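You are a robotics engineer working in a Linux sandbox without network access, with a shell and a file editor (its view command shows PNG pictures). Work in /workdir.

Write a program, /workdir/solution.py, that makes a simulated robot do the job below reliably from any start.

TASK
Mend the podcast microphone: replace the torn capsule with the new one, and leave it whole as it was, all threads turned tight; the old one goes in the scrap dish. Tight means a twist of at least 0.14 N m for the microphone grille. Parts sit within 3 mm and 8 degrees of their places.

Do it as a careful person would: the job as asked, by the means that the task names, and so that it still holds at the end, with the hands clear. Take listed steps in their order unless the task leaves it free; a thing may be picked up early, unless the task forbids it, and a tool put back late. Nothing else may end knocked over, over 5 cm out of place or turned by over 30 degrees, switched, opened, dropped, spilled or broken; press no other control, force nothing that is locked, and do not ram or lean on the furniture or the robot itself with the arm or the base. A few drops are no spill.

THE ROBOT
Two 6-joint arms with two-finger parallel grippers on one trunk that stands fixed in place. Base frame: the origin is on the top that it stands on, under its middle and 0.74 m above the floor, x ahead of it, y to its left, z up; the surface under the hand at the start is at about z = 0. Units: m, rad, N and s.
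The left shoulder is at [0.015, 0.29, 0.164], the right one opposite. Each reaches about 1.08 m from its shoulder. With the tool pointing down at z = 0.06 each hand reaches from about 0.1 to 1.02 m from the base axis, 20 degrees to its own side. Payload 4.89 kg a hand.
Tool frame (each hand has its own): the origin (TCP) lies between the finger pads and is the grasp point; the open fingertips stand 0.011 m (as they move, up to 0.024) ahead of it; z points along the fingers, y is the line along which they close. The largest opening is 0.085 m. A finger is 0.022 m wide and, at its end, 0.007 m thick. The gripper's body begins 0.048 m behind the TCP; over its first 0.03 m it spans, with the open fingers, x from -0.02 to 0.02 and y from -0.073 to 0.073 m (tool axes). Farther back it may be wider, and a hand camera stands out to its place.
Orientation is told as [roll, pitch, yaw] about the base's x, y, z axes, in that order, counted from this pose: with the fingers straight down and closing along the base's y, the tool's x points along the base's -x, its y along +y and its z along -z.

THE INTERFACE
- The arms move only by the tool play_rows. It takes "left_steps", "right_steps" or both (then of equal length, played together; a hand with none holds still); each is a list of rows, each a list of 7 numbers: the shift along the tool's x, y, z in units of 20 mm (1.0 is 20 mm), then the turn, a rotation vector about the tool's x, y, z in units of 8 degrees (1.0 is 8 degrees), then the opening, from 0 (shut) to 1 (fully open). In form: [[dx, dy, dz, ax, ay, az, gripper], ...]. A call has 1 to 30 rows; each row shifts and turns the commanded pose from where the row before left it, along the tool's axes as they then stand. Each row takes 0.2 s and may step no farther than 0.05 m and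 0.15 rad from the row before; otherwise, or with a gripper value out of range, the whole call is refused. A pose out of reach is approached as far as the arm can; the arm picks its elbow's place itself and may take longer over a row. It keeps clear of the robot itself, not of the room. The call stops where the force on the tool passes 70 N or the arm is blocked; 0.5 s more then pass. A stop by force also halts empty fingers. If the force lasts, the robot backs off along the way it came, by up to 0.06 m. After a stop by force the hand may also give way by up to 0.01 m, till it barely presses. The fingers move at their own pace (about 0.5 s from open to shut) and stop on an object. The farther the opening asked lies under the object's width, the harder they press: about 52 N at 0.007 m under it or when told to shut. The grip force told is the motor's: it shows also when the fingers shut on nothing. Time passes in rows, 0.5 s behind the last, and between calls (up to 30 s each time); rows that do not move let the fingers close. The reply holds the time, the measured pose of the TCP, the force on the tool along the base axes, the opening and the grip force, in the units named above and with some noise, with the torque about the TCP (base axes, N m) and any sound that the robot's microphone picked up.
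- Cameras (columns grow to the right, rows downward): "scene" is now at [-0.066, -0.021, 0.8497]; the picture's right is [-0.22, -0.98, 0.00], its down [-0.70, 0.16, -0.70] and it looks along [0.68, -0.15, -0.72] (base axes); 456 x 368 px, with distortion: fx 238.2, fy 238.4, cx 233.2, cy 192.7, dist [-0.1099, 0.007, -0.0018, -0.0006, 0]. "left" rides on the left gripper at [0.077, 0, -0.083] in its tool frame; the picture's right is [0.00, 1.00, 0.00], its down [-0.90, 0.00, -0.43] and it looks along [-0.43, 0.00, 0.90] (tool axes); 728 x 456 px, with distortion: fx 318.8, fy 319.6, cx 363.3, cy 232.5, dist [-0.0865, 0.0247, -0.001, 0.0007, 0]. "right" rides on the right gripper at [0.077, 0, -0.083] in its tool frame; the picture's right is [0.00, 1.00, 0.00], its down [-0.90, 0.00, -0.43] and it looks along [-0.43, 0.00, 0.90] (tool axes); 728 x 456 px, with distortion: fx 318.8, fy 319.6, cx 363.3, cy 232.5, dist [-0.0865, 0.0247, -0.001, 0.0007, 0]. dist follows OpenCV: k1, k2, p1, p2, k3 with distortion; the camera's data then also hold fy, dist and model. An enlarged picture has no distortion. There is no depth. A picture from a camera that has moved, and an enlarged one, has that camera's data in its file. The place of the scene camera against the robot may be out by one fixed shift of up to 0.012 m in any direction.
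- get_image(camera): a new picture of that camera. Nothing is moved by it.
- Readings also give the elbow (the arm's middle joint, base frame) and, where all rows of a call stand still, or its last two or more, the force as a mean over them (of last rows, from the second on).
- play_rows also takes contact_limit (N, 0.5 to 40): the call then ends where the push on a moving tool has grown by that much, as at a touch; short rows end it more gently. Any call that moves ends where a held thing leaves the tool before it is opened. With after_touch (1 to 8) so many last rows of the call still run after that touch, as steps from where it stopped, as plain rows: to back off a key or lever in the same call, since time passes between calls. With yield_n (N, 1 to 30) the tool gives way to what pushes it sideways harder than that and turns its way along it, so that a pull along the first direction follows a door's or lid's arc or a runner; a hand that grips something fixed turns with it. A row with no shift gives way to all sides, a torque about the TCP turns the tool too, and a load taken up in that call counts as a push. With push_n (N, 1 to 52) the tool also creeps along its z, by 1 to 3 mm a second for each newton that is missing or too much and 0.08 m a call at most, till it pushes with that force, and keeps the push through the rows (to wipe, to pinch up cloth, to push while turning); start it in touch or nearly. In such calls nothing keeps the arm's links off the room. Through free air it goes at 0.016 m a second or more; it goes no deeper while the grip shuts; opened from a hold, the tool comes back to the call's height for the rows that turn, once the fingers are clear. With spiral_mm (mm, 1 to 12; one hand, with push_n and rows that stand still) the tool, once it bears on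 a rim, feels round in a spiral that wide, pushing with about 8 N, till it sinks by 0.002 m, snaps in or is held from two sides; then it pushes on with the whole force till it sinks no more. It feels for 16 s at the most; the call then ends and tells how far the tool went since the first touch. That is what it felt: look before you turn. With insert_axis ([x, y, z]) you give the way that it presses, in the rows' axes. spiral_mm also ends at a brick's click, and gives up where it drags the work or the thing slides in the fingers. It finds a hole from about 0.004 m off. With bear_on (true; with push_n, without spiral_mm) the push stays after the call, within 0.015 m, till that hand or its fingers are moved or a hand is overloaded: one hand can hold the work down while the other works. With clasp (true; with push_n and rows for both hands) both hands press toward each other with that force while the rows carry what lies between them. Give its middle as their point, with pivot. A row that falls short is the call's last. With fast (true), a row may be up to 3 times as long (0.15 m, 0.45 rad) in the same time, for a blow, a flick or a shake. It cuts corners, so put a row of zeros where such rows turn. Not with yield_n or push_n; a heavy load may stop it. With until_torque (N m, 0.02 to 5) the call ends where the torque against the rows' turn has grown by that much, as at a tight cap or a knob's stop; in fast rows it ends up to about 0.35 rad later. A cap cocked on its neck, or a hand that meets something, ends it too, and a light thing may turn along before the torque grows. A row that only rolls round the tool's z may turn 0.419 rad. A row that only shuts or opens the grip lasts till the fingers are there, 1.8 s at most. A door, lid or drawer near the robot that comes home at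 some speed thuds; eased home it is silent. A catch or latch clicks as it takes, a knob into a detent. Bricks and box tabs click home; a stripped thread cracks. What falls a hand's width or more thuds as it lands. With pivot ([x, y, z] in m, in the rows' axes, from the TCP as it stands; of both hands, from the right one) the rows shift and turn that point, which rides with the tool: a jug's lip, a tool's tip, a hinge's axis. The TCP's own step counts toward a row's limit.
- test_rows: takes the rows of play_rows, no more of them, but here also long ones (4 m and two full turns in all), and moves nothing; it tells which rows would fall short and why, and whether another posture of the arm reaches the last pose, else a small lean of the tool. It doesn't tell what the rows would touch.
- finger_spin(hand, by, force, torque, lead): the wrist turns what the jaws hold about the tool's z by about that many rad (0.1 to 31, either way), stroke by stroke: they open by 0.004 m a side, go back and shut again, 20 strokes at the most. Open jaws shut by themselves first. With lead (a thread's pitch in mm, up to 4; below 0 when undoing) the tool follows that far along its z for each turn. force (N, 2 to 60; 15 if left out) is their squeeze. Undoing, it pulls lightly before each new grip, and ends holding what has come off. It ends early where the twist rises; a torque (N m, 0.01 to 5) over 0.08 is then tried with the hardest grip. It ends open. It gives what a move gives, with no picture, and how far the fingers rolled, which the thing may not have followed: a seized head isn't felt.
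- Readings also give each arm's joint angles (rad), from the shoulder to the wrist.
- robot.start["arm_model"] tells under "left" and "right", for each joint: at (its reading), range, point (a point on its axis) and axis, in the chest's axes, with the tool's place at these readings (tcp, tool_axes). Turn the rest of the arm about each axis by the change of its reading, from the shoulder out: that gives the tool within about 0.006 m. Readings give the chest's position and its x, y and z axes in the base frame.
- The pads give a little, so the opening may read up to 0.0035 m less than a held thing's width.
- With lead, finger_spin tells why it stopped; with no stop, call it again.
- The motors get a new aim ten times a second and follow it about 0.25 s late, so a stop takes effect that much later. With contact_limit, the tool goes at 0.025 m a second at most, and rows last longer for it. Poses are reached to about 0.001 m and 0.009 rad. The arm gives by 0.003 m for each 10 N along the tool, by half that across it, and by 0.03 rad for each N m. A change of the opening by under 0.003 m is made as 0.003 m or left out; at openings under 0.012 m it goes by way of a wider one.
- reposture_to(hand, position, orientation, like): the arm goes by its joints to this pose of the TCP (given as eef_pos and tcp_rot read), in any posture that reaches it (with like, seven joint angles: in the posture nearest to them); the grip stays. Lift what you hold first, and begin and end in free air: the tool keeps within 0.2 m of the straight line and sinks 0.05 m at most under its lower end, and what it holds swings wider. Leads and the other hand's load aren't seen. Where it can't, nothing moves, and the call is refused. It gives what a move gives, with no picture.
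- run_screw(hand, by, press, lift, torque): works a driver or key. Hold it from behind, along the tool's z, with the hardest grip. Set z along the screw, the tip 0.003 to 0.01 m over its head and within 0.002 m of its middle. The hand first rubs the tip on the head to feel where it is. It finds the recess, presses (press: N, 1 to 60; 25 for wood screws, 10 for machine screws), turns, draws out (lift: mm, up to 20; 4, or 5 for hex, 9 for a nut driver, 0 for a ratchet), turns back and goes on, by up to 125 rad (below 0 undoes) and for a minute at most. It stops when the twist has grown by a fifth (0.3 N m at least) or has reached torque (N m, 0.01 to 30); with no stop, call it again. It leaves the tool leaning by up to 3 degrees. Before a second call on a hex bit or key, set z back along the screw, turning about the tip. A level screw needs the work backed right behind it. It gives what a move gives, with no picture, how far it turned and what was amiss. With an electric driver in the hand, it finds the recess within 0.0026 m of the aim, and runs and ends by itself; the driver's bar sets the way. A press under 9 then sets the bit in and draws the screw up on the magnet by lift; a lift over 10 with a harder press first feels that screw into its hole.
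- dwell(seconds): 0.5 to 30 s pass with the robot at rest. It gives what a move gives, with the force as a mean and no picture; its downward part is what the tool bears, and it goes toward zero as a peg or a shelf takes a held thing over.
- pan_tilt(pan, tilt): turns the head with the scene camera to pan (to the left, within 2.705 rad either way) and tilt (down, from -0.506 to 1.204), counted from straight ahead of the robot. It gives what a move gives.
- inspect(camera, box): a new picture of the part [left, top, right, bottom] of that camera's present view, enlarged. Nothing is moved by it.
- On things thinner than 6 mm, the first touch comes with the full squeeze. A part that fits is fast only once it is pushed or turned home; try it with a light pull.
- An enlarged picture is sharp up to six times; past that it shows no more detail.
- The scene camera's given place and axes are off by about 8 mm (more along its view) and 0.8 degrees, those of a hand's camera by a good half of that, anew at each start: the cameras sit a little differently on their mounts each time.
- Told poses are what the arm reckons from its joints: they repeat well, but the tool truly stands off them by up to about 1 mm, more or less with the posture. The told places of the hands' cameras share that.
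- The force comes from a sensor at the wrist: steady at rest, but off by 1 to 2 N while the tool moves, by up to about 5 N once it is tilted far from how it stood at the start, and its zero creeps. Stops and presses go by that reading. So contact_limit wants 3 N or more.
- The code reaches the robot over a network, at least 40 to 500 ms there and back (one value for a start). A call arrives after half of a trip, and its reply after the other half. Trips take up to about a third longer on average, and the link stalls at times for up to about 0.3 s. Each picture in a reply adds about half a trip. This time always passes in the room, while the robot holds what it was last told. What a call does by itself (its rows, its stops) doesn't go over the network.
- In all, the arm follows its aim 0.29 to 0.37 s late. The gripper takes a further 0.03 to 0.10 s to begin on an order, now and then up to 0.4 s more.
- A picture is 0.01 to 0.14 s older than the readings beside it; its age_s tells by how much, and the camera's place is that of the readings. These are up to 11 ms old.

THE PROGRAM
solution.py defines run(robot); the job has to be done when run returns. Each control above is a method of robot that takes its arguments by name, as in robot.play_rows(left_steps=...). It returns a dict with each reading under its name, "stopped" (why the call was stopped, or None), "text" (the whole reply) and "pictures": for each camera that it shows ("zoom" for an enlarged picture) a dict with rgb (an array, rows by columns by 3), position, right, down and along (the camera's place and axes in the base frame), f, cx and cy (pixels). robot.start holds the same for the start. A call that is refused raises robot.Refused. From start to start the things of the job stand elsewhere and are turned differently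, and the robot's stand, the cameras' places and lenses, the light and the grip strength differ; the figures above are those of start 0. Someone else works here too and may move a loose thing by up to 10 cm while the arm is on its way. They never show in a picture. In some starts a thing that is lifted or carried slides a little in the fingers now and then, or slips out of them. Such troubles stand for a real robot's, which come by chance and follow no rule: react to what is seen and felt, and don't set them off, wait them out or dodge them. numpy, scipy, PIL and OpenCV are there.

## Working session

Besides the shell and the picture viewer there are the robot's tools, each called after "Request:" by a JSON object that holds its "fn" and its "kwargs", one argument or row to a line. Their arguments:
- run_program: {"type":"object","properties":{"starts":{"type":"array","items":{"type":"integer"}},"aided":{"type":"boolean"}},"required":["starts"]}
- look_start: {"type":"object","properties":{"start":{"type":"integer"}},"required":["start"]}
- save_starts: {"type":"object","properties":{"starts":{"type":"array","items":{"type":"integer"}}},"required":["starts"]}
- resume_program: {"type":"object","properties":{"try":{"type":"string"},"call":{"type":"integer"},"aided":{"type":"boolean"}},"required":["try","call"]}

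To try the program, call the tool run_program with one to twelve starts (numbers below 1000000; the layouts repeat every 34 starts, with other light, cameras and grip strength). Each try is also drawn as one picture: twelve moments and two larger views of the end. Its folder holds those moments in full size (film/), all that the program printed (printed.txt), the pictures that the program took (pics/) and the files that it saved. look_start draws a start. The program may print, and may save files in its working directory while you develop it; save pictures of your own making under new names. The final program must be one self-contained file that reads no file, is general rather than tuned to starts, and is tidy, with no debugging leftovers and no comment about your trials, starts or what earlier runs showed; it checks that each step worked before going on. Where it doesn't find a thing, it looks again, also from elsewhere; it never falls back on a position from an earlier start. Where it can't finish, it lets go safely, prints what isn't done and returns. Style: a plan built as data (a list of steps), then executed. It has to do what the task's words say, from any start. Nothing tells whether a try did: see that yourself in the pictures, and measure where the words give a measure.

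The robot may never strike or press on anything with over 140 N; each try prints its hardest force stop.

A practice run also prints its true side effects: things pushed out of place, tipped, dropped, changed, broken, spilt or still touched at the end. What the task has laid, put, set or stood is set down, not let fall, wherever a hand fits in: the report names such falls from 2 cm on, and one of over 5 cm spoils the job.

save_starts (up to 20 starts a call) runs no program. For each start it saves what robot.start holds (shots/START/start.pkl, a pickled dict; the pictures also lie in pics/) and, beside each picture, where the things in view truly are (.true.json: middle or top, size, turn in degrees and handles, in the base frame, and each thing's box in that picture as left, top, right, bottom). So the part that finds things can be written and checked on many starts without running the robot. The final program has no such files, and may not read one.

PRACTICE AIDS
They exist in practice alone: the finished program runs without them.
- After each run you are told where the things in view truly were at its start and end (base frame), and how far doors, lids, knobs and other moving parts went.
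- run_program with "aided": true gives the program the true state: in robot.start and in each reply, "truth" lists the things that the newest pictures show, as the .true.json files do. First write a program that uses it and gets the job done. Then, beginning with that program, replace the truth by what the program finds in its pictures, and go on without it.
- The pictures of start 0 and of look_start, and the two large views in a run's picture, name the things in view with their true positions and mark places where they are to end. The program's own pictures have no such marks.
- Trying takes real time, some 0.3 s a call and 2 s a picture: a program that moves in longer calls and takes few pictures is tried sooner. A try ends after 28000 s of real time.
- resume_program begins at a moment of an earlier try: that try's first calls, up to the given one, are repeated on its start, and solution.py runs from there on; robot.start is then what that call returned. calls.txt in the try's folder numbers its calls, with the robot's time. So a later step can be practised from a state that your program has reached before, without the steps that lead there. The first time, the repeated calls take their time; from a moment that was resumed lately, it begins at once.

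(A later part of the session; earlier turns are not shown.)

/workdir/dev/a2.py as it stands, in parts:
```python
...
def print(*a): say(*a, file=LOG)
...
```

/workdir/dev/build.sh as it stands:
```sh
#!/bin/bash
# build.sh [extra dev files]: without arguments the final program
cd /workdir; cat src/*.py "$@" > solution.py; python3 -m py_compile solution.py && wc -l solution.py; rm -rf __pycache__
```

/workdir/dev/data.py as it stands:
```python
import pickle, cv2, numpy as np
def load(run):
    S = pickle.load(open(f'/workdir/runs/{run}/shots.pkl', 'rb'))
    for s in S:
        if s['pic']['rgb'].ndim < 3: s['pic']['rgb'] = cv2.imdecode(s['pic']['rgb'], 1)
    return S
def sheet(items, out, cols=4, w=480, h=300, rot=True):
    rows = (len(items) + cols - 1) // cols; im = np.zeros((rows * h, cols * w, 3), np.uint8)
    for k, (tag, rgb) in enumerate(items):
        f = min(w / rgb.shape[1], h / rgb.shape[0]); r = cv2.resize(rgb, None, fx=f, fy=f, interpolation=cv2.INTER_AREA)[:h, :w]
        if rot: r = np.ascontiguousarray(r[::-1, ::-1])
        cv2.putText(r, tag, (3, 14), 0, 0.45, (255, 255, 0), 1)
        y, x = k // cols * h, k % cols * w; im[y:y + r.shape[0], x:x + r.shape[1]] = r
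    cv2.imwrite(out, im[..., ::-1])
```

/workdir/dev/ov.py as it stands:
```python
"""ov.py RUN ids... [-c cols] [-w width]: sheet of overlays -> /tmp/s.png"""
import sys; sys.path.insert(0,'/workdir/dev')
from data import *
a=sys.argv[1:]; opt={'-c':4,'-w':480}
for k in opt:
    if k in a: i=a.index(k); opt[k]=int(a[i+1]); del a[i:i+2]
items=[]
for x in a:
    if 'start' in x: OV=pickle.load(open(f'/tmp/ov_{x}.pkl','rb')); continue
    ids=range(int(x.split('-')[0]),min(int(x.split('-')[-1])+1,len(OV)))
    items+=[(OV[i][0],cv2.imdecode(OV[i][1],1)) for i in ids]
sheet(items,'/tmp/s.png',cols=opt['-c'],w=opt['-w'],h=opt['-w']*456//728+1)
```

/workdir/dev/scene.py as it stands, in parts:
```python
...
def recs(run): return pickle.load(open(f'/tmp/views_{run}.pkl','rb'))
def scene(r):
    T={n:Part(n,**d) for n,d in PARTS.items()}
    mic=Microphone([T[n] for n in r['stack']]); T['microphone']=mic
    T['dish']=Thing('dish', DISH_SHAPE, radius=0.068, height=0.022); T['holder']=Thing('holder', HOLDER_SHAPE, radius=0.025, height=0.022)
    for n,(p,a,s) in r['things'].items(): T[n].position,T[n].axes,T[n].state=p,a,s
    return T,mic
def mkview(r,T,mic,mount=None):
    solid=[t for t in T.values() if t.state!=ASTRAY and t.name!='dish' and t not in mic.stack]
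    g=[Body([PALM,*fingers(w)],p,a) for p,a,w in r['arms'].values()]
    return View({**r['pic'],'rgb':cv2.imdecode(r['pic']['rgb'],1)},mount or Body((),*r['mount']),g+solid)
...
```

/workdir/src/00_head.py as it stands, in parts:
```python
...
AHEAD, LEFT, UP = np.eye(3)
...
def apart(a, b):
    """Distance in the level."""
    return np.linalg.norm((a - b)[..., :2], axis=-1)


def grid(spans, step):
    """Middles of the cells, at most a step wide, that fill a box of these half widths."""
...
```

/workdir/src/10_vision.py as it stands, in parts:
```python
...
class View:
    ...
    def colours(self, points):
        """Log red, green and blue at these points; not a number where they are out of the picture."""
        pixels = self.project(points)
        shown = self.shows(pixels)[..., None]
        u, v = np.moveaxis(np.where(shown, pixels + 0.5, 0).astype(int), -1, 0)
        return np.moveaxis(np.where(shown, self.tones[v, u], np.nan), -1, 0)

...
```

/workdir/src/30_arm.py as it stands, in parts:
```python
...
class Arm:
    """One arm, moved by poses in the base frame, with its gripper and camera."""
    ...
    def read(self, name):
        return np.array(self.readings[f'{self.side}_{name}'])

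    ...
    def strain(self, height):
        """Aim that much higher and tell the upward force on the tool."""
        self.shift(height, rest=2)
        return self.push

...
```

```bash
cd /workdir; grep -B7 -A3 "has left the fingers" /tmp/log_025_start26.txt | cut -c1-165; echo; grep -B9 -A22 "take off the grille.: the grille has left" /tmp/log_025_start12.txt | cut -c1-165
```

```text
   . #244 t374.2 r n13 [0.4455, -0.0238, 0.0544] [0.004, 0.003, -0.783] F [-0.5, 0.0, 0.5] Tz 0.01 w 0.062 g 0.2  
   . #245 t375.3 r n1 [0.4454, -0.0239, 0.0545] [0.004, 0.003, -0.783] F [-0.58, -0.11, 0.87] Tz 0.01 w 0.0473 g 30.5  
   . #246 t376.4 r n2 [0.4455, -0.0239, 0.0743] [0.002, 0.003, -0.783] F [-0.2, -0.1, -1.2] Tz 0.0 w 0.0473 g 30.9  
== screw_on grille t376.4
   . #247 t378.0 r n6 [0.4456, -0.0239, 0.2025] [0.003, -0.002, -0.784] F [-0.4, 0.1, -0.3] Tz 0.0 w 0.0425 g 0.0  row 5 (right hand): the held thing left the tool; 
   . #248 t378.9 r n1 [0.4456, -0.0238, 0.2024] [0.002, 0.0, -0.784] F [-0.55, 0.06, -0.28] Tz 0.0 w 0.0425 g 0.0  
   . #249 t379.9 r n1 [0.4456, -0.0238, 0.2023] [0.002, 0.0, -0.784] F [-0.56, 0.05, -0.31] Tz 0.0 w 0.0425 g 0.1  
!! Setback in the step "screw on the grille": the grille has left the fingers.
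   . #250 t381.0 r n1 [0.4456, -0.0238, 0.2024] [0.002, 0.0, -0.784] F [-0.56, 0.07, -0.3] Tz 0.0 w 0.0425 g 0.0  
   . #251 t381.9 r n1 [0.4456, -0.0238, 0.2024] [0.002, 0.0, -0.784] F [-0.56, 0.05, -0.29] Tz 0.0 w 0.0425 g 0.1  
   . #252 t383.1 r n1 [0.4456, -0.0238, 0.2024] [0.002, 0.0, -0.784] F [-0.55, 0.02, -0.28] Tz 0.0 w 0.0385 g 0.1  

   . #84 t153.2 r n1 [0.5901, 0.0345, 0.1632] [-0.002, 0.002, -2.187] F [0.21, 0.11, 0.31] Tz -0.01 w 0.0476 g 24.5  
   . #85 t156.8 r n14 [0.5899, 0.0347, 0.1642] [0.002, -0.005, -3.072] F [-0.4, 0.3, -0.4] Tz -0.02 w 0.0476 g 24.2  
   . #86 t158.3 r n3 [0.5899, 0.0347, 0.1657] [0.002, -0.005, -3.072] F [-0.53, 0.22, -0.66] Tz -0.02 w 0.0476 g 24.6  
   . #87 t159.7 r n3 [0.5901, 0.0348, 0.1669] [0.002, -0.005, -3.072] F [-0.32, 0.22, -0.86] Tz -0.01 w 0.0476 g 24.3  
   . #88 t161.2 r n3 [0.59, 0.0347, 0.1681] [0.002, -0.005, -3.072] F [-0.19, 0.02, -0.79] Tz -0.02 w 0.0476 g 24.8  
   . #89 t162.6 r n3 [0.59, 0.0348, 0.1691] [0.002, -0.005, -3.072] F [-0.12, 0.09, -0.79] Tz -0.01 w 0.0476 g 24.4  
   . #90 t164.9 r n8 [0.5896, 0.0344, 0.2427] [0.0, -0.003, -3.072] F [0.0, 0.2, -0.1] Tz -0.02 w 0.0416 g 0.1  row 8 (right hand): the held thing left the tool; the
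   . #91 t166.0 r n1 [0.5896, 0.0344, 0.2426] [0.0, -0.003, -3.072] F [-0.2, 0.25, -0.36] Tz -0.03 w 0.0416 g 0.0  
   . #92 t167.0 r n1 [0.5896, 0.0344, 0.2426] [0.0, -0.003, -3.072] F [-0.23, 0.27, -0.29] Tz -0.03 w 0.0416 g 0.0  
!! Setback in the step "take off the grille": the grille has left the fingers.
   . #93 t168.0 r n1 [0.5896, 0.0344, 0.2426] [0.0, -0.003, -3.072] F [-0.3, 0.3, -0.27] Tz -0.03 w 0.0416 g 0.1  
   . #94 t169.1 r n1 [0.5896, 0.0344, 0.2426] [0.0, -0.003, -3.072] F [-0.3, 0.29, -0.29] Tz -0.03 w 0.0416 g 0.0  
   . #95 t170.8 r n1 [0.5896, 0.0344, 0.2426] [0.0, -0.005, -3.072] F [-0.3, 0.3, -0.3] Tz -0.03 w 0.0375 g 0.0  
   . #96 t171.9 r n1 [0.5896, 0.0344, 0.2426] [0.0, -0.005, -3.072] F [-0.29, 0.3, -0.34] Tz -0.03 w 0.0375 g 0.1  
   . #97 t172.9 r n1 [0.5896, 0.0344, 0.2426] [0.0, -0.003, -3.072] F [-0.33, 0.3, -0.32] Tz -0.03 w 0.0375 g 0.0  
   . #98 t174.3 r n1 [0.5896, 0.0344, 0.2426] [0.0, -0.005, -3.072] F [-0.31, 0.3, -0.31] Tz -0.03 w 0.0515 g 0.1  
   . #99 t175.4 r n1 [0.5893, 0.0342, 0.2598] [0.0, -0.003, -3.072] F [-0.4, 0.4, -0.2] Tz -0.01 w 0.0515 g 0.1  
== seek grille t175.4
   . #100 t181.0 r n24 [0.5901, 0.0353, 0.2551] [-0.002, 0.0, 0.0] F [-0.2, 0.6, 0.6] Tz 0.0 w 0.0851 g 0.2  
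   . #101 t182.3 r n2 [0.5912, 0.0351, 0.256] [-0.002, 0.0, 0.002] F [-0.4, 0.2, -0.2] Tz -0.01 w 0.0851 g 0.0  
  > measure ov[13, 14] mic [0.3 0.2 0.0] yaw  | grille 0.78 [0.86, 0.71] err [ 0.5 -0.0 -0.3] yaw -0.0/-203 tilt 0.0/0
== unscrew grille t182.3
   . #104 t185.3 r n2 [0.5911, 0.035, 0.2385] [-0.002, 0.0, 0.002] F [-0.2, 0.2, 0.2] Tz 0.01 w 0.0623 g 0.0  
   . #105 t186.6 r n2 [0.5905, 0.0353, 0.2392] [-0.002, -0.002, 0.002] F [-0.4, -0.1, -0.2] Tz 0.0 w 0.0623 g 0.1  
   . #106 t188.6 r n6 [0.5908, 0.0353, 0.2392] [-0.002, -0.002, -2.185] F [-0.4, -0.2, 0.2] Tz 0.0 w 0.0623 g 0.0  
   . #107 t189.9 r n2 [0.5907, 0.0353, 0.2392] [-0.002, -0.002, -2.185] F [-0.29, -0.19, 0.18] Tz -0.01 w 0.0623 g 0.0  
   . #108 t193.7 r n15 [0.5906, 0.0353, 0.1671] [-0.002, -0.002, -2.185] F [-0.2, 0.1, 0.6] Tz 0.0 w 0.0623 g 0.0  
   . #109 t194.9 r n1 [0.5906, 0.0353, 0.1675] [-0.002, -0.002, -2.185] F [-0.02, -0.01, 1.04] Tz -0.01 w 0.0467 g 24.2  
   . #110 t198.6 r n14 [0.5903, 0.0355, 0.1682] [-0.002, -0.002, -3.073] F [0.6, 0.9, 0.0] Tz -0.14 w 0.0467 g 25.7  
   . #111 t200.1 r n3 [0.5903, 0.0355, 0.1683] [0.0, -0.002, -3.072] F [0.38, 0.52, -2.64] Tz -0.09 w 0.0467 g 24.4  
   . #112 t201.6 r n3 [0.5903, 0.0356, 0.1706] [0.0, -0.002, -3.07] F [0.18, 0.15, -1.65] Tz 0.0 w 0.0467 g 24.8  
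   . #113 t203.0 r n3 [0.5904, 0.0356, 0.1714] [0.0, -0.003, -3.07] F [0.19, 0.3, -1.16] Tz -0.02 w 0.0467 g 24.6  
```

```bash
cd /workdir; grep -E "^==|!!|discover|confirm" /tmp/log_025_start33.txt | cut -c1-150 | head -14; python3 dev/ov.py 025_start33 0 6 7 8 -c 2 -w 700
```

```text
== survey microphone t0.0
  > discover ov[0] microphone ag [0.85] err [-4.3  2.4  0.0] yaw 0.0/0 tilt 0.0/0
== find dish t31.9
  > discover ov[6] dish ag [0.28] err [-210.9 -106.1   -0.0] yaw -0.0/0 tilt 0.0/0
  > discover ov[7] dish ag [0.15] err [ 41.4 253.2  -0.0] yaw 105.8/0 tilt 0.0/0
  > discover ov[8] dish ag [0.29] err [ 18.4 371.6  -0.0] yaw -0.2/0 tilt 0.0/0
  > discover ov[9] dish ag [0.29] err [ 27.7 369.5  -0.0] yaw -1.6/0 tilt 0.0/0
!! Setback in the step "find the scrap dish": the dish is not to be seen.
== find dish t58.5
  > discover ov[10] dish ag [0.25] err [-210.8 -106.2   -0.0] yaw -0.2/0 tilt 0.0/0
  > discover ov[11] dish ag [0.06] err [ 45.2 258.1  -0.0] yaw 106.0/0 tilt 0.0/0
  > discover ov[12] dish ag [0.33] err [ 18.7 367.8  -0.0] yaw -0.2/0 tilt 0.0/0
  > discover ov[13] dish ag [0.32] err [ 26.7 370.9  -0.0] yaw -2.0/0 tilt 0.0/0
!! Setback in the step "find the scrap dish": the dish is not to be seen.
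```

View /tmp/s.png

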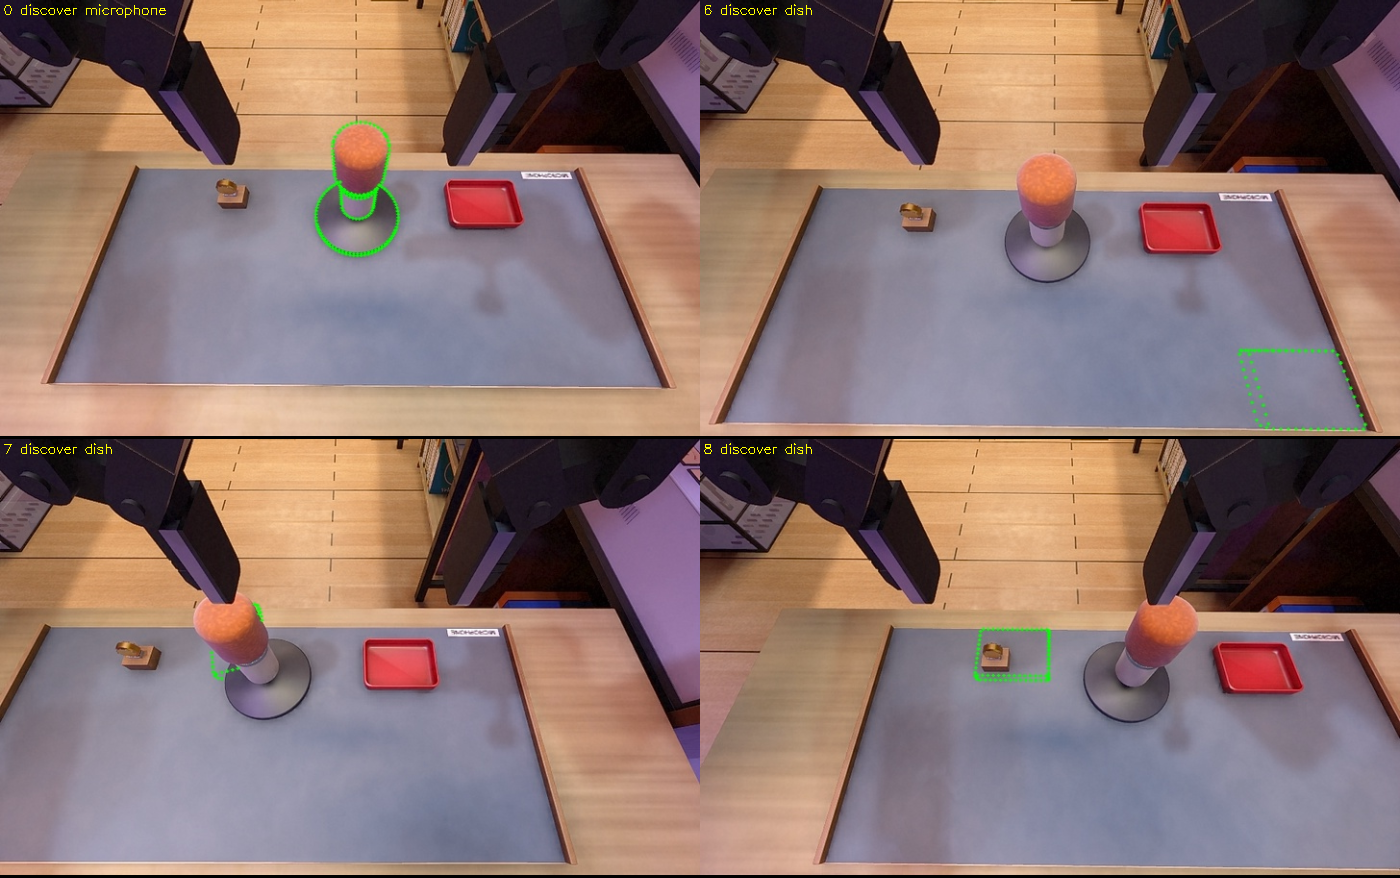

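```bash
cd /workdir; cat > /tmp/q.py <<'E'
exec(open('/workdir/dev/scene.py').read())
import json,collections
c=collections.Counter()
for f in glob.glob('/workdir/shots/*/pics/*.true.json'):
    d=json.load(open(f)); L=d if isinstance(d,list) else d.get('things') or d
    m=[t for t in L if t['name']=='podcast microphone']
    for t in L:
        if 'tray' in t['name'] and m: c[(tuple(t['size']),t['yaw'],tuple(np.round(np.array(t['centre'])-m[0]['centre'],3)))]+=1
print(c)
R=recs('025_start33'); T,mic=scene(R[1]); v=mkview(R[0],T,mic)
cells=mic.position+grid((0.35,0.5,0),0.01)[0]
red,_,blue=v.colours(cells); near=abs(apart(cells,mic.position)-0.1)<0.02
print(np.nanmedian((blue-red)[near]))
im=np.nan_to_num(blue-red,nan=-1).reshape(70,100)
cv2.imwrite('/tmp/s.png',cv2.resize(np.hstack([np.clip(128+im*300,0,255),255*(im>np.nanmedian((blue-red)[near])/4)]).astype(np.uint8)[::-1],None,fx=5,fy=5,interpolation=0))
E
python3 /tmp/q.py; cat dev/data.py | head -40
```

```text
Counter({((0.78, 0.33, 0.032), 90.0, (np.float64(-0.07), np.float64(0.0), np.float64(-0.058))): 87})
0.088077545
import pickle, cv2, numpy as np
def load(run):
    S = pickle.load(open(f'/workdir/runs/{run}/shots.pkl', 'rb'))
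    for s in S:
        if s['pic']['rgb'].ndim < 3: s['pic']['rgb'] = cv2.imdecode(s['pic']['rgb'], 1)
    return S
def sheet(items, out, cols=4, w=480, h=300, rot=True):
    rows = (len(items) + cols - 1) // cols; im = np.zeros((rows * h, cols * w, 3), np.uint8)
    for k, (tag, rgb) in enumerate(items):
        f = min(w / rgb.shape[1], h / rgb.shape[0]); r = cv2.resize(rgb, None, fx=f, fy=f, interpolation=cv2.INTER_AREA)[:h, :w]
        if rot: r = np.ascontiguousarray(r[::-1, ::-1])
        cv2.putText(r, tag, (3, 14), 0, 0.45, (255, 255, 0), 1)
        y, x = k // cols * h, k % cols * w; im[y:y + r.shape[0], x:x + r.shape[1]] = r
    cv2.imwrite(out, im[..., ::-1])
```

View /tmp/s.png

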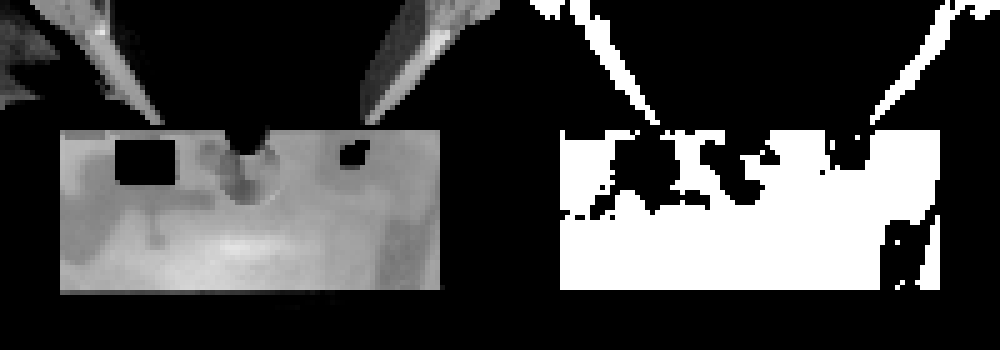

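```bash
cd /workdir; grep -E "^==|!!|> " /tmp/log_025_start12.txt | cut -c1-170 | sed -n '12,200p' | awk 'NR<=62'
```

```text
== park foam t82.9
  > confirm ov[11] foam ag [0.92] err [-0.2 -0.1 -0.0] yaw -89.9/-89 tilt 0.2/0
== unscrew grille t97.9
  > confirm ov[12] microphone ag [0.9] err [0.5 0.3 0.0] yaw -0.0/1 tilt 0.0/0
!! Setback in the step "take off the grille": the grille has left the fingers.
== seek grille t175.4
  > measure ov[13, 14] mic [0.3 0.2 0.0] yaw  | grille 0.78 [0.86, 0.71] err [ 0.5 -0.0 -0.3] yaw -0.0/-203 tilt 0.0/0
== unscrew grille t182.3
  > measure ov[15, 16] mic [-0.0  0.3  0.0] y | grille 0.65 [0.62, 0.69] err [ 0.8  0.1 -0.3] yaw -0.0/-185 tilt 0.0/0
== park grille t211.3
  > confirm ov[17] foam ag [0.8] err [-0.8 -0.2 -0.0] yaw -89.9/-89 tilt 0.2/0
  > confirm ov[18] grille ag [0.79] err [ 0.6  0.8 -0.0] yaw 175.6/-11 tilt 0.2/0
== lift_off pop screen t225.3
  > confirm ov[19] microphone ag [0.91] err [0.3 0.0 0.0] yaw -0.0/18 tilt 0.0/0
  > measure ov[20, 21] mic [0.3 0.2 0.0] yaw  | pop screen 0.85 [0.78, 0.91] err [-0.0  0.7  0.1] yaw -0.0/16 tilt 0.0/0
== park pop screen t238.4
  > confirm ov[22] grille ag [0.82] err [-0.5  0.7 -0.0] yaw 175.6/-11 tilt 0.2/0
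  > confirm ov[23] foam ag [0.83] err [-1.0 -0.1 -0.0] yaw -89.9/-89 tilt 0.2/0
  > confirm ov[24] dish ag [0.74] err [-1.7  1.0  0.0] yaw 2.0/0 tilt 0.0/0
  > confirm ov[25] pop screen ag [0.9] err [ 0.5  0.9 -0.0] yaw -0.3/12 tilt 0.3/0
== unplug torn capsule t256.5
  > confirm ov[26] microphone ag [0.83] err [0.2 0.1 0.0] yaw 2.8/18 tilt 0.0/0
  > bearing ov[27] ? ag [0.58] [590.4  36.1  10.0]
  > confirm ov[28] microphone ag [0.81] err [0.5 0.3 0.0] yaw 18.2/19 tilt 0.0/0
  > bearing ov[29] ? ag [0.56] [590.6  37.4  10.0]
== scrap torn capsule t298.1
  > confirm ov[30] dish ag [0.66] err [-1.0  1.7  0.0] yaw 1.4/0 tilt 0.0/0
== seek torn capsule t312.0
  > confirm ov[31] torn capsule ag [0.65] err [-0.9  0.5  0.0] yaw 116.7/-247 tilt 90.0/90
== pick_up new capsule t314.7
  > confirm ov[32] new capsule ag [0.69] err [ 1.7  0.1 -0.5] yaw -1.4/0 tilt 0.0/0
  > bearing ov[33] ? ag [0.85] [621.1 235.2  10.0]
== plug_in new capsule t340.5
  > confirm ov[34] microphone ag [0.93] err [1.3 0.5 0.0] yaw 19.7/20 tilt 0.0/0
  > bearing ov[35] ? ag [0.79] [590.6  39.4  10.0]
  > measure ov[36, 37] mic [1.4 0.6 0.0] yaw  | new capsule 0.62 [0.69, 0.55] err [1.9 0.9 0.5] yaw 19.0/19 tilt 0.9/0
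  > measure ov[38, 39] mic [1.9 1.1 0.0] yaw  | new capsule 0.58 [0.65, 0.52] err [ 1.4  0.5 -0.1] yaw 19.5/19 tilt 0.6/1
  > measure ov[40, 41] mic [1.0 0.7 0.0] yaw  | new capsule 0.56 [0.57, 0.56] err [1.3 0.6 0.1] yaw 19.3/19 tilt 0.5/0
== pick_up pop screen t381.7
  > confirm ov[42] pop screen ag [0.86] err [ 0.2  0.4 -0.0] yaw -0.3/12 tilt 0.3/0
  > confirm ov[43] grille ag [0.78] err [-0.8  0.9 -0.0] yaw 175.6/-11 tilt 0.2/0
  > confirm ov[44] foam ag [0.83] err [-1.2  0.0 -0.0] yaw -89.9/-89 tilt 0.2/0
  > confirm ov[45] dish ag [0.74] err [-1.9  3.8  0.0] yaw 1.4/0 tilt 0.0/0
  > confirm ov[46] pop screen ag [0.87] err [ 0.6  1.1 -0.0] yaw -0.4/12 tilt 0.3/0
== put_on pop screen t397.5
  > confirm ov[47] microphone ag [0.87] err [1.0 0.3 0.0] yaw 18.8/20 tilt 0.0/0
  > bearing ov[48] ? ag [0.52] [590.0  39.5  10.0]
  > measure ov[49, 50] mic [1.1 0.5 0.0] yaw  | pop screen 0.89 [0.86, 0.92] err [ 0.6  0.6 -0.2] yaw -30.4/-18 tilt 0.1/0
  > measure ov[51, 52] mic [1.0 0.6 0.0] yaw  | pop screen 0.89 [0.87, 0.92] err [ 1.4  0.7 -0.1] yaw -30.4/-18 tilt 0.1/0
  > measure ov[53, 54] mic [1.0 0.5 0.0] yaw  | pop screen 0.86 [0.83, 0.89] err [ 0.8 -0.2  0.2] yaw 18.2/-18 tilt 0.0/0
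== pick_up grille t426.0
  > confirm ov[55] grille ag [0.82] err [-0.2  0.9 -0.0] yaw 175.7/-11 tilt 0.2/0
  > confirm ov[56] foam ag [0.83] err [-0.7  0.3 -0.0] yaw -89.9/-89 tilt 0.2/0
  > confirm ov[57] microphone ag [0.86] err [ 0.2 -0.0  0.0] yaw 18.2/20 tilt 0.0/0
  > confirm ov[58] grille ag [0.15] err [54.4 69.3 -0.0] yaw 175.7/-1 tilt 0.2/0
!! Setback in the step "screw on the grille": the grille is not where it was.
== seek grille t439.4
  > discover ov[59] grille ag [0.82] err [-0.4  0.3  0.0] yaw -0.0/-1 tilt 0.0/0
  > discover ov[60] grille ag [0.4] err [273.2  78.8  -9.0] yaw 178.8/-1 tilt 90.0/0
== pick_up grille t447.0
  > confirm ov[61] grille ag [0.82] err [0.3 0.1 0.0] yaw -0.0/-1 tilt 0.0/0
  > confirm ov[62] foam ag [0.75] err [-0.4 -0.3 -0.0] yaw -89.9/-89 tilt 0.2/0
```

```bash
cd /workdir; grep -E "^==|!!|> " /tmp/log_025_start12.txt | cut -c1-170 | sed -n '82,112p'; cat > /tmp/q.py <<'E'
import pickle,sys,numpy as np,glob
start,calls=pickle.load(open('/workdir/runs/025_start12/rec.pkl','rb'))
for i,(n,k,r) in enumerate(calls[104:120],105):
    if n=='play_rows':
        T={t['name']:t for t in r['truth'] if 'centre' in t}
        print(i,r['right_eef_pos'],r['right_torque'],r['right_contact_force'],r['right_gripper_width'],[(T[n]['centre'],T[n]['yaw']) for n in('microphone grille','podcast microphone') if n in T],r.get('heard'))
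E
python3 /tmp/q.py
```

```text
  > confirm ov[72] dish ag [0.74] err [-1.9 -1.1  0.0] yaw 0.6/0 tilt 0.0/0
  > confirm ov[73] foam ag [0.92] err [ 0.3 -0.0 -0.0] yaw -89.9/-89 tilt 0.2/0
== slide_on foam t597.5
  > confirm ov[74] microphone ag [0.91] err [ 1.0 -0.0  0.0] yaw 18.2/19 tilt 0.0/0
  > measure ov[75, 76] mic [ 1.1 -0.1  0.0] y | foam 0.20 [0.26, -0.11] err [-3.7 -0.5 30.6] yaw -89.6/-83 tilt 0.3/9
!! Setback in the step "put on the foam": the foam does not show as it should in the fingers.
== slide_on foam t612.2
  > confirm ov[77] microphone ag [0.81] err [0.9 0.2 0.0] yaw 18.2/19 tilt 0.0/0
  > measure ov[78, 79] mic [ 0.8 -0.0  0.0] y | foam 0.17 [0.26, -0.09] err [-3.6  0.1 31.4] yaw -89.6/-82 tilt 0.1/8
!! Setback in the step "put on the foam": the foam does not show as it should in the fingers.
== slide_on foam t625.7
  > confirm ov[80] microphone ag [0.81] err [1.0 0.1 0.0] yaw 18.2/19 tilt 0.0/0
  > measure ov[81, 82] mic [ 0.9 -0.2  0.0] y | foam 0.20 [0.25, -0.03] err [-4.1 -0.0 32.8] yaw -89.6/-81 tilt 0.1/9
!! Setback in the step "put on the foam": the foam does not show as it should in the fingers.
== slide_on foam t633.8
  > confirm ov[83] microphone ag [0.81] err [1.0 0.0 0.0] yaw 18.2/19 tilt 0.0/0
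  > measure ov[84, 85] mic [ 0.7 -0.1  0.0] y | foam 0.21 [0.25, -0.08] err [-3.9 -0.1 34.1] yaw -89.6/-80 tilt 0.1/9
!! Setback in the step "put on the foam": the foam does not show as it should in the fingers.
== slide_on foam t645.7
  > confirm ov[86] microphone ag [0.8] err [1.0 0.1 0.0] yaw 18.2/19 tilt 0.0/0
  > measure ov[87, 88] mic [ 0.8 -0.2  0.0] y | foam 0.16 [0.25, -0.11] err [-4.4 -0.0 34.8] yaw -90.1/-80 tilt 0.5/9
!! Setback in the step "put on the foam": the foam does not show as it should in the fingers.
== slide_on foam t655.3
  > confirm ov[89] microphone ag [0.79] err [1.1 0.0 0.0] yaw 18.2/19 tilt 0.0/0
  > measure ov[90, 91] mic [0.7 0.0 0.0] yaw  | foam 0.19 [0.25, -0.07] err [-3.5 -0.3 35.6] yaw -89.7/-79 tilt 0.1/9
!! Setback in the step "put on the foam": the foam does not show as it should in the fingers.
== slide_on foam t666.3
  > confirm ov[92] microphone ag [0.8] err [1.0 0.2 0.0] yaw 18.2/19 tilt 0.0/0
  > measure ov[93, 94] mic [ 0.6 -0.2  0.0] y | foam 0.15 [0.26, -0.08] err [-3.7 -0.2 36.2] yaw -89.6/-79 tilt 0.1/9
!! Setback in the step "put on the foam": the foam does not show as it should in the fingers.
== slide_on foam t674.9
105 [0.5905, 0.0353, 0.2392] [0.01, -0.05, 0.0] [-0.4, -0.1, -0.2] 0.0623 [([0.59, 0.035, 0.156], -113.0), ([0.59, 0.035, 0.074], 91.0)] None
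106 [0.5908, 0.0353, 0.2392] [0.02, -0.06, 0.0] [-0.4, -0.2, 0.2] 0.0623 [([0.59, 0.035, 0.156], -113.0), ([0.59, 0.035, 0.074], 91.0)] None
107 [0.5907, 0.0353, 0.2392] [-0.04, -0.05, -0.01] [-0.3, 0.2, 0.2] 0.0623 [([0.59, 0.035, 0.156], -113.0), ([0.59, 0.035, 0.074], 91.0)] None
108 [0.5906, 0.0353, 0.1671] [-0.02, -0.02, 0.0] [-0.2, 0.1, 0.6] 0.0623 [([0.59, 0.035, 0.156], -113.0), ([0.59, 0.035, 0.074], 91.0)] None
109 [0.5906, 0.0353, 0.1675] [0.05, -0.02, -0.01] [-0.1, -0.3, 0.9] 0.0467 [([0.59, 0.035, 0.156], -113.0), ([0.59, 0.035, 0.074], 91.0)] None
110 [0.5903, 0.0355, 0.1682] [-0.03, 0.06, -0.14] [0.6, 0.9, 0.0] 0.0467 [([0.59, 0.036, 0.156], -95.0), ([0.59, 0.036, 0.074], 108.0)] None
111 [0.5903, 0.0355, 0.1683] [-0.02, 0.02, -0.09] [0.4, 0.4, -3.6] 0.0467 [([0.59, 0.036, 0.156], -95.0), ([0.59, 0.036, 0.074], 108.0)] None
112 [0.5903, 0.0356, 0.1706] [0.03, 0.03, 0.0] [0.3, -0.2, -0.8] 0.0467 [([0.59, 0.036, 0.158], -95.0), ([0.59, 0.036, 0.074], 108.0)] None
113 [0.5904, 0.0356, 0.1714] [-0.04, 0.01, -0.02] [0.1, 0.3, -1.5] 0.0467 [([0.59, 0.036, 0.159], -95.0), ([0.59, 0.036, 0.074], 108.0)] None
114 [0.59, 0.0356, 0.1731] [-0.12, 0.04, -0.01] [0.3, 0.8, -1.0] 0.0467 [([0.59, 0.036, 0.161], -95.0), ([0.59, 0.036, 0.074], 108.0)] None
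115 [0.5899, 0.0355, 0.2425] [0.03, 0.02, -0.02] [0.1, -0.2, -1.6] 0.0467 [([0.589, 0.036, 0.23], -95.0), ([0.59, 0.036, 0.074], 108.0)] None
118 [0.5899, 0.0353, 0.2419] [-0.09, -0.03, -0.01] [-0.2, 0.6, -0.9] 0.0467 [([0.59, 0.036, 0.23], 81.0), ([0.59, 0.036, 0.074], 108.0)] None
119 [0.5897, 0.0354, 0.2495] [-0.08, 0.02, -0.02] [0.2, 0.4, -1.0] 0.0467 [([0.59, 0.036, 0.237], 81.0), ([0.59, 0.036, 0.074], 108.0)] None
120 [0.4443, 0.0328, 0.2499] [-0.01, 0.03, 0.0] [0.4, 0.3, -0.7] 0.0467 [([0.445, 0.033, 0.238], 81.0), ([0.59, 0.036, 0.074], 108.0)] None
```

```bash
cd /workdir; cat > /tmp/q.py <<'E'
import pickle,sys,numpy as np,glob
def show(run,name,a,b):
    start,calls=pickle.load(open(f'/workdir/runs/{run}/rec.pkl','rb'))
    for i,(n,k,r) in enumerate(calls,1):
        if n=='play_rows' and a<=r['time']<=b and 'right_steps' in k:
            T={t['name']:t for t in r['truth'] if 'centre' in t}; t=T.get(name)
            print(i,r['time'],len(k['right_steps']),r['right_eef_pos'],r['right_gripper_width'],r['right_gripper_force'],t and (np.round((np.array(t['centre'])-r['right_eef_pos'])*1e3).tolist(),t['tilt']),r.get('heard') or '',(r['stopped'] or '')[:50])
if __name__=='__main__': show(sys.argv[1],sys.argv[2],float(sys.argv[3]),float(sys.argv[4]))
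E
cp /tmp/q.py dev/held.py; python3 dev/held.py 025_start12 'foam windscreen' 592 614; python3 dev/held.py 025_start12 'foam windscreen' 690 810 | cut -c1-150 | awk 'NR%3==0'
```

```text
348 595.1 13 [0.4445, -0.0701, 0.0411] 0.0768 0.0 ([1.0, 0.0, 1.0], 0)  
349 596.3 1 [0.4445, -0.0701, 0.0413] 0.0568 1.1 ([1.0, 0.0, 1.0], 0)  
350 597.5 2 [0.4444, -0.0702, 0.061] 0.0573 2.2 ([1.0, 0.0, 1.0], 0)  
351 599.8 7 [0.4451, -0.0702, 0.2422] 0.0568 0.9 ([-0.0, 0.0, -2.0], 0)  
352 602.2 8 [0.5908, 0.0397, 0.241] 0.0568 0.6 ([0.0, 0.0, -3.0], 1)  
353 603.7 2 [0.5906, 0.0399, 0.243] 0.0524 26.3 ([0.0, 0.0, -4.0], 0)  
355 605.7 2 [0.5892, 0.0394, 0.2385] 0.0575 5.2 ([5.0, 1.0, -30.0], 9)  
356 607.1 2 [0.5895, 0.0394, 0.2369] 0.0575 5.1 ([4.0, 1.0, -30.0], 9)  
359 611.2 7 [0.5894, 0.0397, 0.2574] 0.0568 0.8 ([5.0, 0.0, -32.0], 8)  
360 612.2 1 [0.5895, 0.0399, 0.2593] 0.0568 1.1 ([4.0, 0.0, -33.0], 8)  
361 613.4 2 [0.5902, 0.0395, 0.2423] 0.058 5.5 ([5.0, 1.0, -32.0], 8)  stopped in row 2 (right hand): the held thing left
430 695.7 7 [0.5898, 0.0396, 0.2568] 0.0568 1.2 ([4.0, 0.0, -39.0], 9)  
433 699.2 2 [0.5901, 0.0405, 0.2424] 0.0573 3.2 ([4.0, -1.0, -39.0], 9)  
439 705.9 7 [0.5899, 0.0396, 0.249] 0.0564 0.0 ([0.0, -1.0, -85.0], 0)  stopped in row 6 (right hand): the held thing left
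442 709.3 2 [0.5899, 0.04, 0.2423] 0.0564 0.0 ([0.0, -1.0, -78.0], 0)  
445 712.4 1 [0.5899, 0.04, 0.2423] 0.0564 0.2 ([0.0, -1.0, -78.0], 0)  
448 715.8 1 [0.5899, 0.0399, 0.2423] 0.0524 0.0 ([0.0, -1.0, -78.0], 0)  
451 719.1 1 [0.5896, 0.0398, 0.2602] 0.0665 0.1 ([0.0, -1.0, -96.0], 0)  
460 737.5 17 [0.5905, 0.0399, 0.1632] 0.0764 0.1 ([0.0, 1.0, 1.0], 0)  
463 742.2 4 [0.5901, 0.0398, 0.2005] 0.0564 12.2 ([-0.0, 1.0, -5.0], 0)  
466 745.7 1 [0.59, 0.0398, 0.2251] 0.0492 2.8 ([0.0, 1.0, -7.0], 1)  
474 757.9 2 [0.4448, -0.0633, 0.2499] 0.0492 2.4 ([0.0, 0.0, -14.0], 1)  
478 763.6 7 [0.4453, -0.0626, 0.0569] 0.0492 2.7 ([-0.0, 1.0, -13.0], 0)  stopped in row 7 (right hand): the force on the to
481 767.6 3 [0.4449, -0.0633, 0.1247] 0.0851 0.1 ([0.0, 1.0, -83.0], 0)  
486 773.5 6 [0.4453, -0.0611, 0.101] 0.0759 0.1 ([-0.0, -1.0, -59.0], 0)  
490 779.9 1 [0.4469, -0.0627, 0.0413] 0.0564 2.0 ([-2.0, 1.0, 1.0], 0)  
493 784.8 2 [0.4447, -0.0621, 0.2423] 0.0568 2.3 ([-1.0, 0.0, -4.0], 1)  
496 795.6 8 [0.4459, -0.0622, 0.0512] 0.0568 2.2 ([-2.0, 0.0, -7.0], 0)  stopped in row 3 (right hand): the force on the to
```

```bash
cd /workdir; grep -H -iE "left the fingers|slip|not where" runs/*/printed.txt | sed 's/printed.txt://; s/runs.//' | cut -c1-140 | uniq -c
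```

```text
      1 022_start4/Setback in the step "put on the foam": the foam has left the fingers.
      5 022_start6/Setback in the step "plug in the new capsule": the new capsule is not where it was.
      1 024_start3/Setback in the step "put on the pop screen": the pop screen is not where it was.
      1 025_start12/Setback in the step "take off the grille": the grille has left the fingers.
      1 025_start12/Setback in the step "screw on the grille": the grille is not where it was.
      1 025_start12/Setback in the step "put on the foam": the foam has left the fingers.
      1 025_start26/Setback in the step "screw on the grille": the grille has left the fingers.
      1 025_start30/Setback in the step "take off the foam": the foam has left the fingers.
```

```bash
cd /workdir; python3 dev/held.py 025_start26 'microphone grille' 374 380; python3 dev/held.py 025_start12 'microphone grille' 162 166; python3 dev/held.py 025_start30 'foam windscreen' 63 80; grep -n "^[0-9]* *1[01][0-9]\b" runs/025_start12/calls.txt | head -3; sed -n 105,113p runs/025_start12/calls.txt | cut -c1-120
```

```text
244 374.2 13 [0.4455, -0.0238, 0.0544] 0.062 0.2 ([-1.0, 2.0, -11.0], 0)  
245 375.3 1 [0.4454, -0.0239, 0.0545] 0.0473 30.5 ([-1.0, 1.0, -12.0], 0)  
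246 376.4 2 [0.4455, -0.0239, 0.0743] 0.0473 30.9 ([-2.0, 1.0, -11.0], 0)  
247 378.0 6 [0.4456, -0.0239, 0.2025] 0.0425 0.0 ([0.0, 3.0, -160.0], 0)  stopped in row 5 (right hand): the held thing left
248 378.9 1 [0.4456, -0.0238, 0.2024] 0.0425 0.0 ([0.0, 3.0, -159.0], 0)  
249 379.9 1 [0.4456, -0.0238, 0.2023] 0.0425 0.1 ([0.0, 3.0, -159.0], 0)  
89 162.6 3 [0.59, 0.0348, 0.1691] 0.0476 24.4 ([0.0, 0.0, -7.0], 0)  
90 164.9 8 [0.5896, 0.0344, 0.2427] 0.0416 0.1 ([0.0, 1.0, -87.0], 0)  stopped in row 8 (right hand): the held thing left
91 166.0 1 [0.5896, 0.0344, 0.2426] 0.0416 0.0 ([0.0, 1.0, -87.0], 0)  
40 63.8 2 [0.5894, -0.0146, 0.2092] 0.0572 19.9 ([-0.0, -0.0, -3.0], 0)  
41 66.0 2 [0.5893, -0.0139, 0.2248] 0.0536 2.1 ([1.0, -0.0, -10.0], 1)  stopped in row 2 (right hand): the held thing left
42 66.8 1 [0.5899, -0.0148, 0.2252] 0.0536 2.6 ([0.0, -0.0, -9.0], 1)  
43 68.5 1 [0.5906, -0.0151, 0.2258] 0.0554 24.1 ([-1.0, 0.0, -12.0], 2)  stopped in row 1 (right hand): the held thing left
47 74.1 4 [0.5902, -0.0155, 0.2509] 0.0504 2.2 ([-0.0, -1.0, -33.0], 1)  stopped in row 4 (right hand): the held thing left
48 75.1 2 [0.5902, -0.0155, 0.2509] 0.05 1.5 ([-0.0, -1.0, -33.0], 1)  
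51 79.6 12 [0.4442, -0.1198, 0.2461] 0.0493 0.0 ([-86.0, 120.0, -206.0], 94) thud 
58:58 100.0 s play_rows
59:59 103.2 s play_rows
60:60 104.4 s play_rows
105 186.6 s play_rows
106 188.6 s play_rows
107 189.9 s play_rows
108 193.7 s play_rows
109 194.9 s play_rows
110 198.6 s play_rows
111 200.1 s play_rows
112 201.6 s play_rows
113 203.0 s play_rows
```

```bash
cd /workdir; cat dev/exp_plug.py | head -20; cat > dev/exp_cock.py <<'E'


def run(robot):
    r = dict(robot.start); r['pictures'] = {'right': {'position': np.zeros(3), 'right': AHEAD, 'down': LEFT, 'along': UP}}
    robot.start.setdefault('pictures', {}).setdefault('right', r['pictures']['right'])
    hand = Arm(robot, 'right', dict(robot.start)); hand.opening = 0.042
    def show(tag):
        T = {t['name']: t for t in hand.readings['truth'] if 'centre' in t}
        print(tag, hand.position, round(hand.push, 1), round(hand.twist, 2), [(T[n]['centre'], T[n]['yaw']) for n in ('microphone grille', 'podcast microphone') if n in T], hand.readings.get('heard'))
    for i in range(14):
        hand.strain(0.0012); show(i)
        if hand.push < -14: break
E
dev/build.sh dev/exp_cock.py
```

```text
def run(robot):
    R = dict(robot.start); robot.start['pictures'] = robot.get_image(camera='right')['pictures']
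    h = Arm(robot, 'right', R); h.opening = 0.0
    def truth():
        T = {t['name']: t for t in robot.get_image(camera='right')['truth']}
        c, m = T['new capsule'], T['podcast microphone']
        return np.array(c['centre']) - m['centre'], c['yaw'] - m['yaw'], c['tilt'], m['centre'], m['yaw']
    np.set_printoptions(precision=1, suppress=True)
    yaw = 0.052 - 2 * DEG
    h.settle(h.position + 0.004 * UP, pointing(yaw, 30 * DEG))
    d, dy, tilt, mc, my = truth(); print('first', d * 1e3, dy, tilt, mc, my)
    yaw -= dy * DEG
    B = h.position - d * FLAT + (0.138 + 0.003 + 0.0215 - 0.074 - d[2]) * UP
    seat = B[2] - 0.012
    for dx, dy, dyaw, how in [(0, 0, 0, ''), (1, 0, 0, 'w'), (-1.5, 0, 0, 'w'), (0, 1.5, 0, 'w'), (0, 0, 4, 'w'), (0, 0, -7, 'w'), (1.5, 1, 4, 'w'),
                              (2.5, 0, 0, 's'), (0, -2.5, 0, 's'), (-1.5, 1, 4, 's'), (0, 0, 7, 's')]:
        A = pointing(yaw + dyaw * DEG, 30 * DEG)
        h.settle(B + np.array([dx, dy, 0]) * MM, A)
        d, y, tilt, mc, my = truth(); out = [f'{dx} {dy} {dyaw} {how}: true {d[:2] * 1e3} yaw {y} tilt {tilt} mic {np.array(mc[:2]) * 1e3} {my}']
1310 solution.py
```

Request:
{"fn": "resume_program", "kwargs": {
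  "try": "025_start12",
  "call": 109,
  "aided": true
}}

```text
start 12: the program ran to its end; ended at 215 s after 14 calls; force stops 0; side effects: mic grille is still touched; picture: runs/026_start12/film.png
truly, at the start (base frame, m): foam windscreen middle [0.59, 0.035, 0.164], turned 90.0 degrees; new capsule middle [0.62, 0.235, 0.045], turned 90.0 degrees; microphone grille middle [0.59, 0.035, 0.153], turned 90.0 degrees; scrap dish top [0.61, -0.165, 0.014], turned 90.0 degrees; scrap dish middle [0.61, -0.165, 0.021], turned 90.0 degrees; podcast microphone middle [0.59, 0.035, 0.074], turned 90.0 degrees; podcast microphone tray middle [0.52, 0.035, 0.016], turned 90.0 degrees
truly, at the end (base frame, m): foam windscreen middle [0.445, -0.07, 0.042], turned 1.0 degrees; new capsule middle [0.62, 0.235, 0.045], turned 90.0 degrees; microphone grille middle [0.59, 0.035, 0.172], turned -113.0 degrees; scrap dish top [0.61, -0.165, 0.014], turned 90.0 degrees; podcast microphone middle [0.59, 0.035, 0.074], turned 91.0 degrees; podcast microphone tray middle [0.52, 0.035, 0.016], turned 90.0 degrees; scrap dish middle [0.61, -0.165, 0.021], turned 90.0 degrees; microphone leaflet middle [0.214, 0.023, 0.133], turned 95.0 degrees
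0 [0.5906 0.0354 0.1673] -1.5 0.0 [([0.59, 0.035, 0.156], -113.0), ([0.59, 0.035, 0.074], 91.0)] None
1 [0.5905 0.0353 0.1693] -1.8 0.01 [([0.59, 0.035, 0.158], -113.0), ([0.59, 0.035, 0.074], 91.0)] None
2 [0.5906 0.0356 0.1698] -1.0 -0.01 [([0.59, 0.035, 0.159], -113.0), ([0.59, 0.035, 0.074], 91.0)] None
3 [0.5904 0.0354 0.172 ] -1.0 -0.01 [([0.59, 0.035, 0.16], -113.0), ([0.59, 0.035, 0.074], 91.0)] None
4 [0.5905 0.0352 0.1727] -0.7 0.0 [([0.59, 0.035, 0.161], -113.0), ([0.59, 0.035, 0.074], 91.0)] None
5 [0.5906 0.0354 0.1737] -0.5 -0.02 [([0.59, 0.035, 0.162], -113.0), ([0.59, 0.035, 0.074], 91.0)] None
6 [0.5907 0.0356 0.1751] -0.6 -0.02 [([0.59, 0.035, 0.164], -113.0), ([0.59, 0.035, 0.074], 91.0)] None
7 [0.5906 0.0354 0.1763] -0.6 -0.02 [([0.59, 0.035, 0.165], -113.0), ([0.59, 0.035, 0.074], 91.0)] None
8 [0.5906 0.0352 0.1777] -0.6 -0.03 [([0.59, 0.035, 0.166], -113.0), ([0.59, 0.035, 0.074], 91.0)] None
9 [0.5904 0.0353 0.1787] -0.8 -0.02 [([0.59, 0.035, 0.167], -113.0), ([0.59, 0.035, 0.074], 91.0)] None
10 [0.5906 0.0352 0.18  ] -1.0 -0.03 [([0.59, 0.035, 0.169], -113.0), ([0.59, 0.035, 0.074], 91.0)] None
11 [0.5905 0.0352 0.1814] -1.2 -0.03 [([0.59, 0.035, 0.17], -113.0), ([0.59, 0.035, 0.074], 91.0)] None
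12 [0.5908 0.0353 0.1824] -1.2 -0.02 [([0.59, 0.035, 0.171], -113.0), ([0.59, 0.035, 0.074], 91.0)] None
13 [0.5905 0.0352 0.1836] -1.0 -0.02 [([0.59, 0.035, 0.172], -113.0), ([0.59, 0.035, 0.074], 91.0)] None
```

Request:
{"fn": "resume_program", "kwargs": {
  "try": "025_start12",
  "call": 72,
  "aided": true
}}

```text
start 12: the program ran to its end; ended at 135 s after 5 calls; force stops 0; side effects: mic grille is still touched; picture: runs/027_start12/film.png
truly, at the start (base frame, m): foam windscreen middle [0.59, 0.035, 0.164], turned 90.0 degrees; new capsule middle [0.62, 0.235, 0.045], turned 90.0 degrees; microphone grille middle [0.59, 0.035, 0.153], turned 90.0 degrees; scrap dish top [0.61, -0.165, 0.014], turned 90.0 degrees; scrap dish middle [0.61, -0.165, 0.021], turned 90.0 degrees; podcast microphone middle [0.59, 0.035, 0.074], turned 90.0 degrees; podcast microphone tray middle [0.52, 0.035, 0.016], turned 90.0 degrees
truly, at the end (base frame, m): foam windscreen middle [0.445, -0.07, 0.042], turned 1.0 degrees; new capsule middle [0.62, 0.235, 0.045], turned 90.0 degrees; microphone grille middle [0.59, 0.035, 0.154], turned 40.0 degrees; scrap dish top [0.61, -0.165, 0.014], turned 90.0 degrees; podcast microphone middle [0.59, 0.035, 0.074], turned 91.0 degrees; podcast microphone tray middle [0.52, 0.035, 0.016], turned 90.0 degrees; scrap dish middle [0.61, -0.165, 0.021], turned 90.0 degrees; microphone leaflet middle [0.214, 0.023, 0.133], turned 95.0 degrees
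0 [0.5902 0.0345 0.1634] -2.0 -0.02 [([0.59, 0.035, 0.154], 40.0), ([0.59, 0.035, 0.074], 91.0)] None
1 [0.5902 0.0345 0.1634] -5.0 -0.01 [([0.59, 0.035, 0.154], 40.0), ([0.59, 0.035, 0.074], 91.0)] None
2 [0.5902 0.0345 0.1634] -8.3 -0.03 [([0.59, 0.035, 0.154], 40.0), ([0.59, 0.035, 0.074], 91.0)] None
3 [0.5902 0.0345 0.1635] -11.5 -0.03 [([0.59, 0.035, 0.154], 40.0), ([0.59, 0.035, 0.074], 91.0)] None
4 [0.5901 0.0345 0.1635] -16.5 -0.03 [([0.59, 0.035, 0.154], 40.0), ([0.59, 0.035, 0.074], 91.0)] None
```

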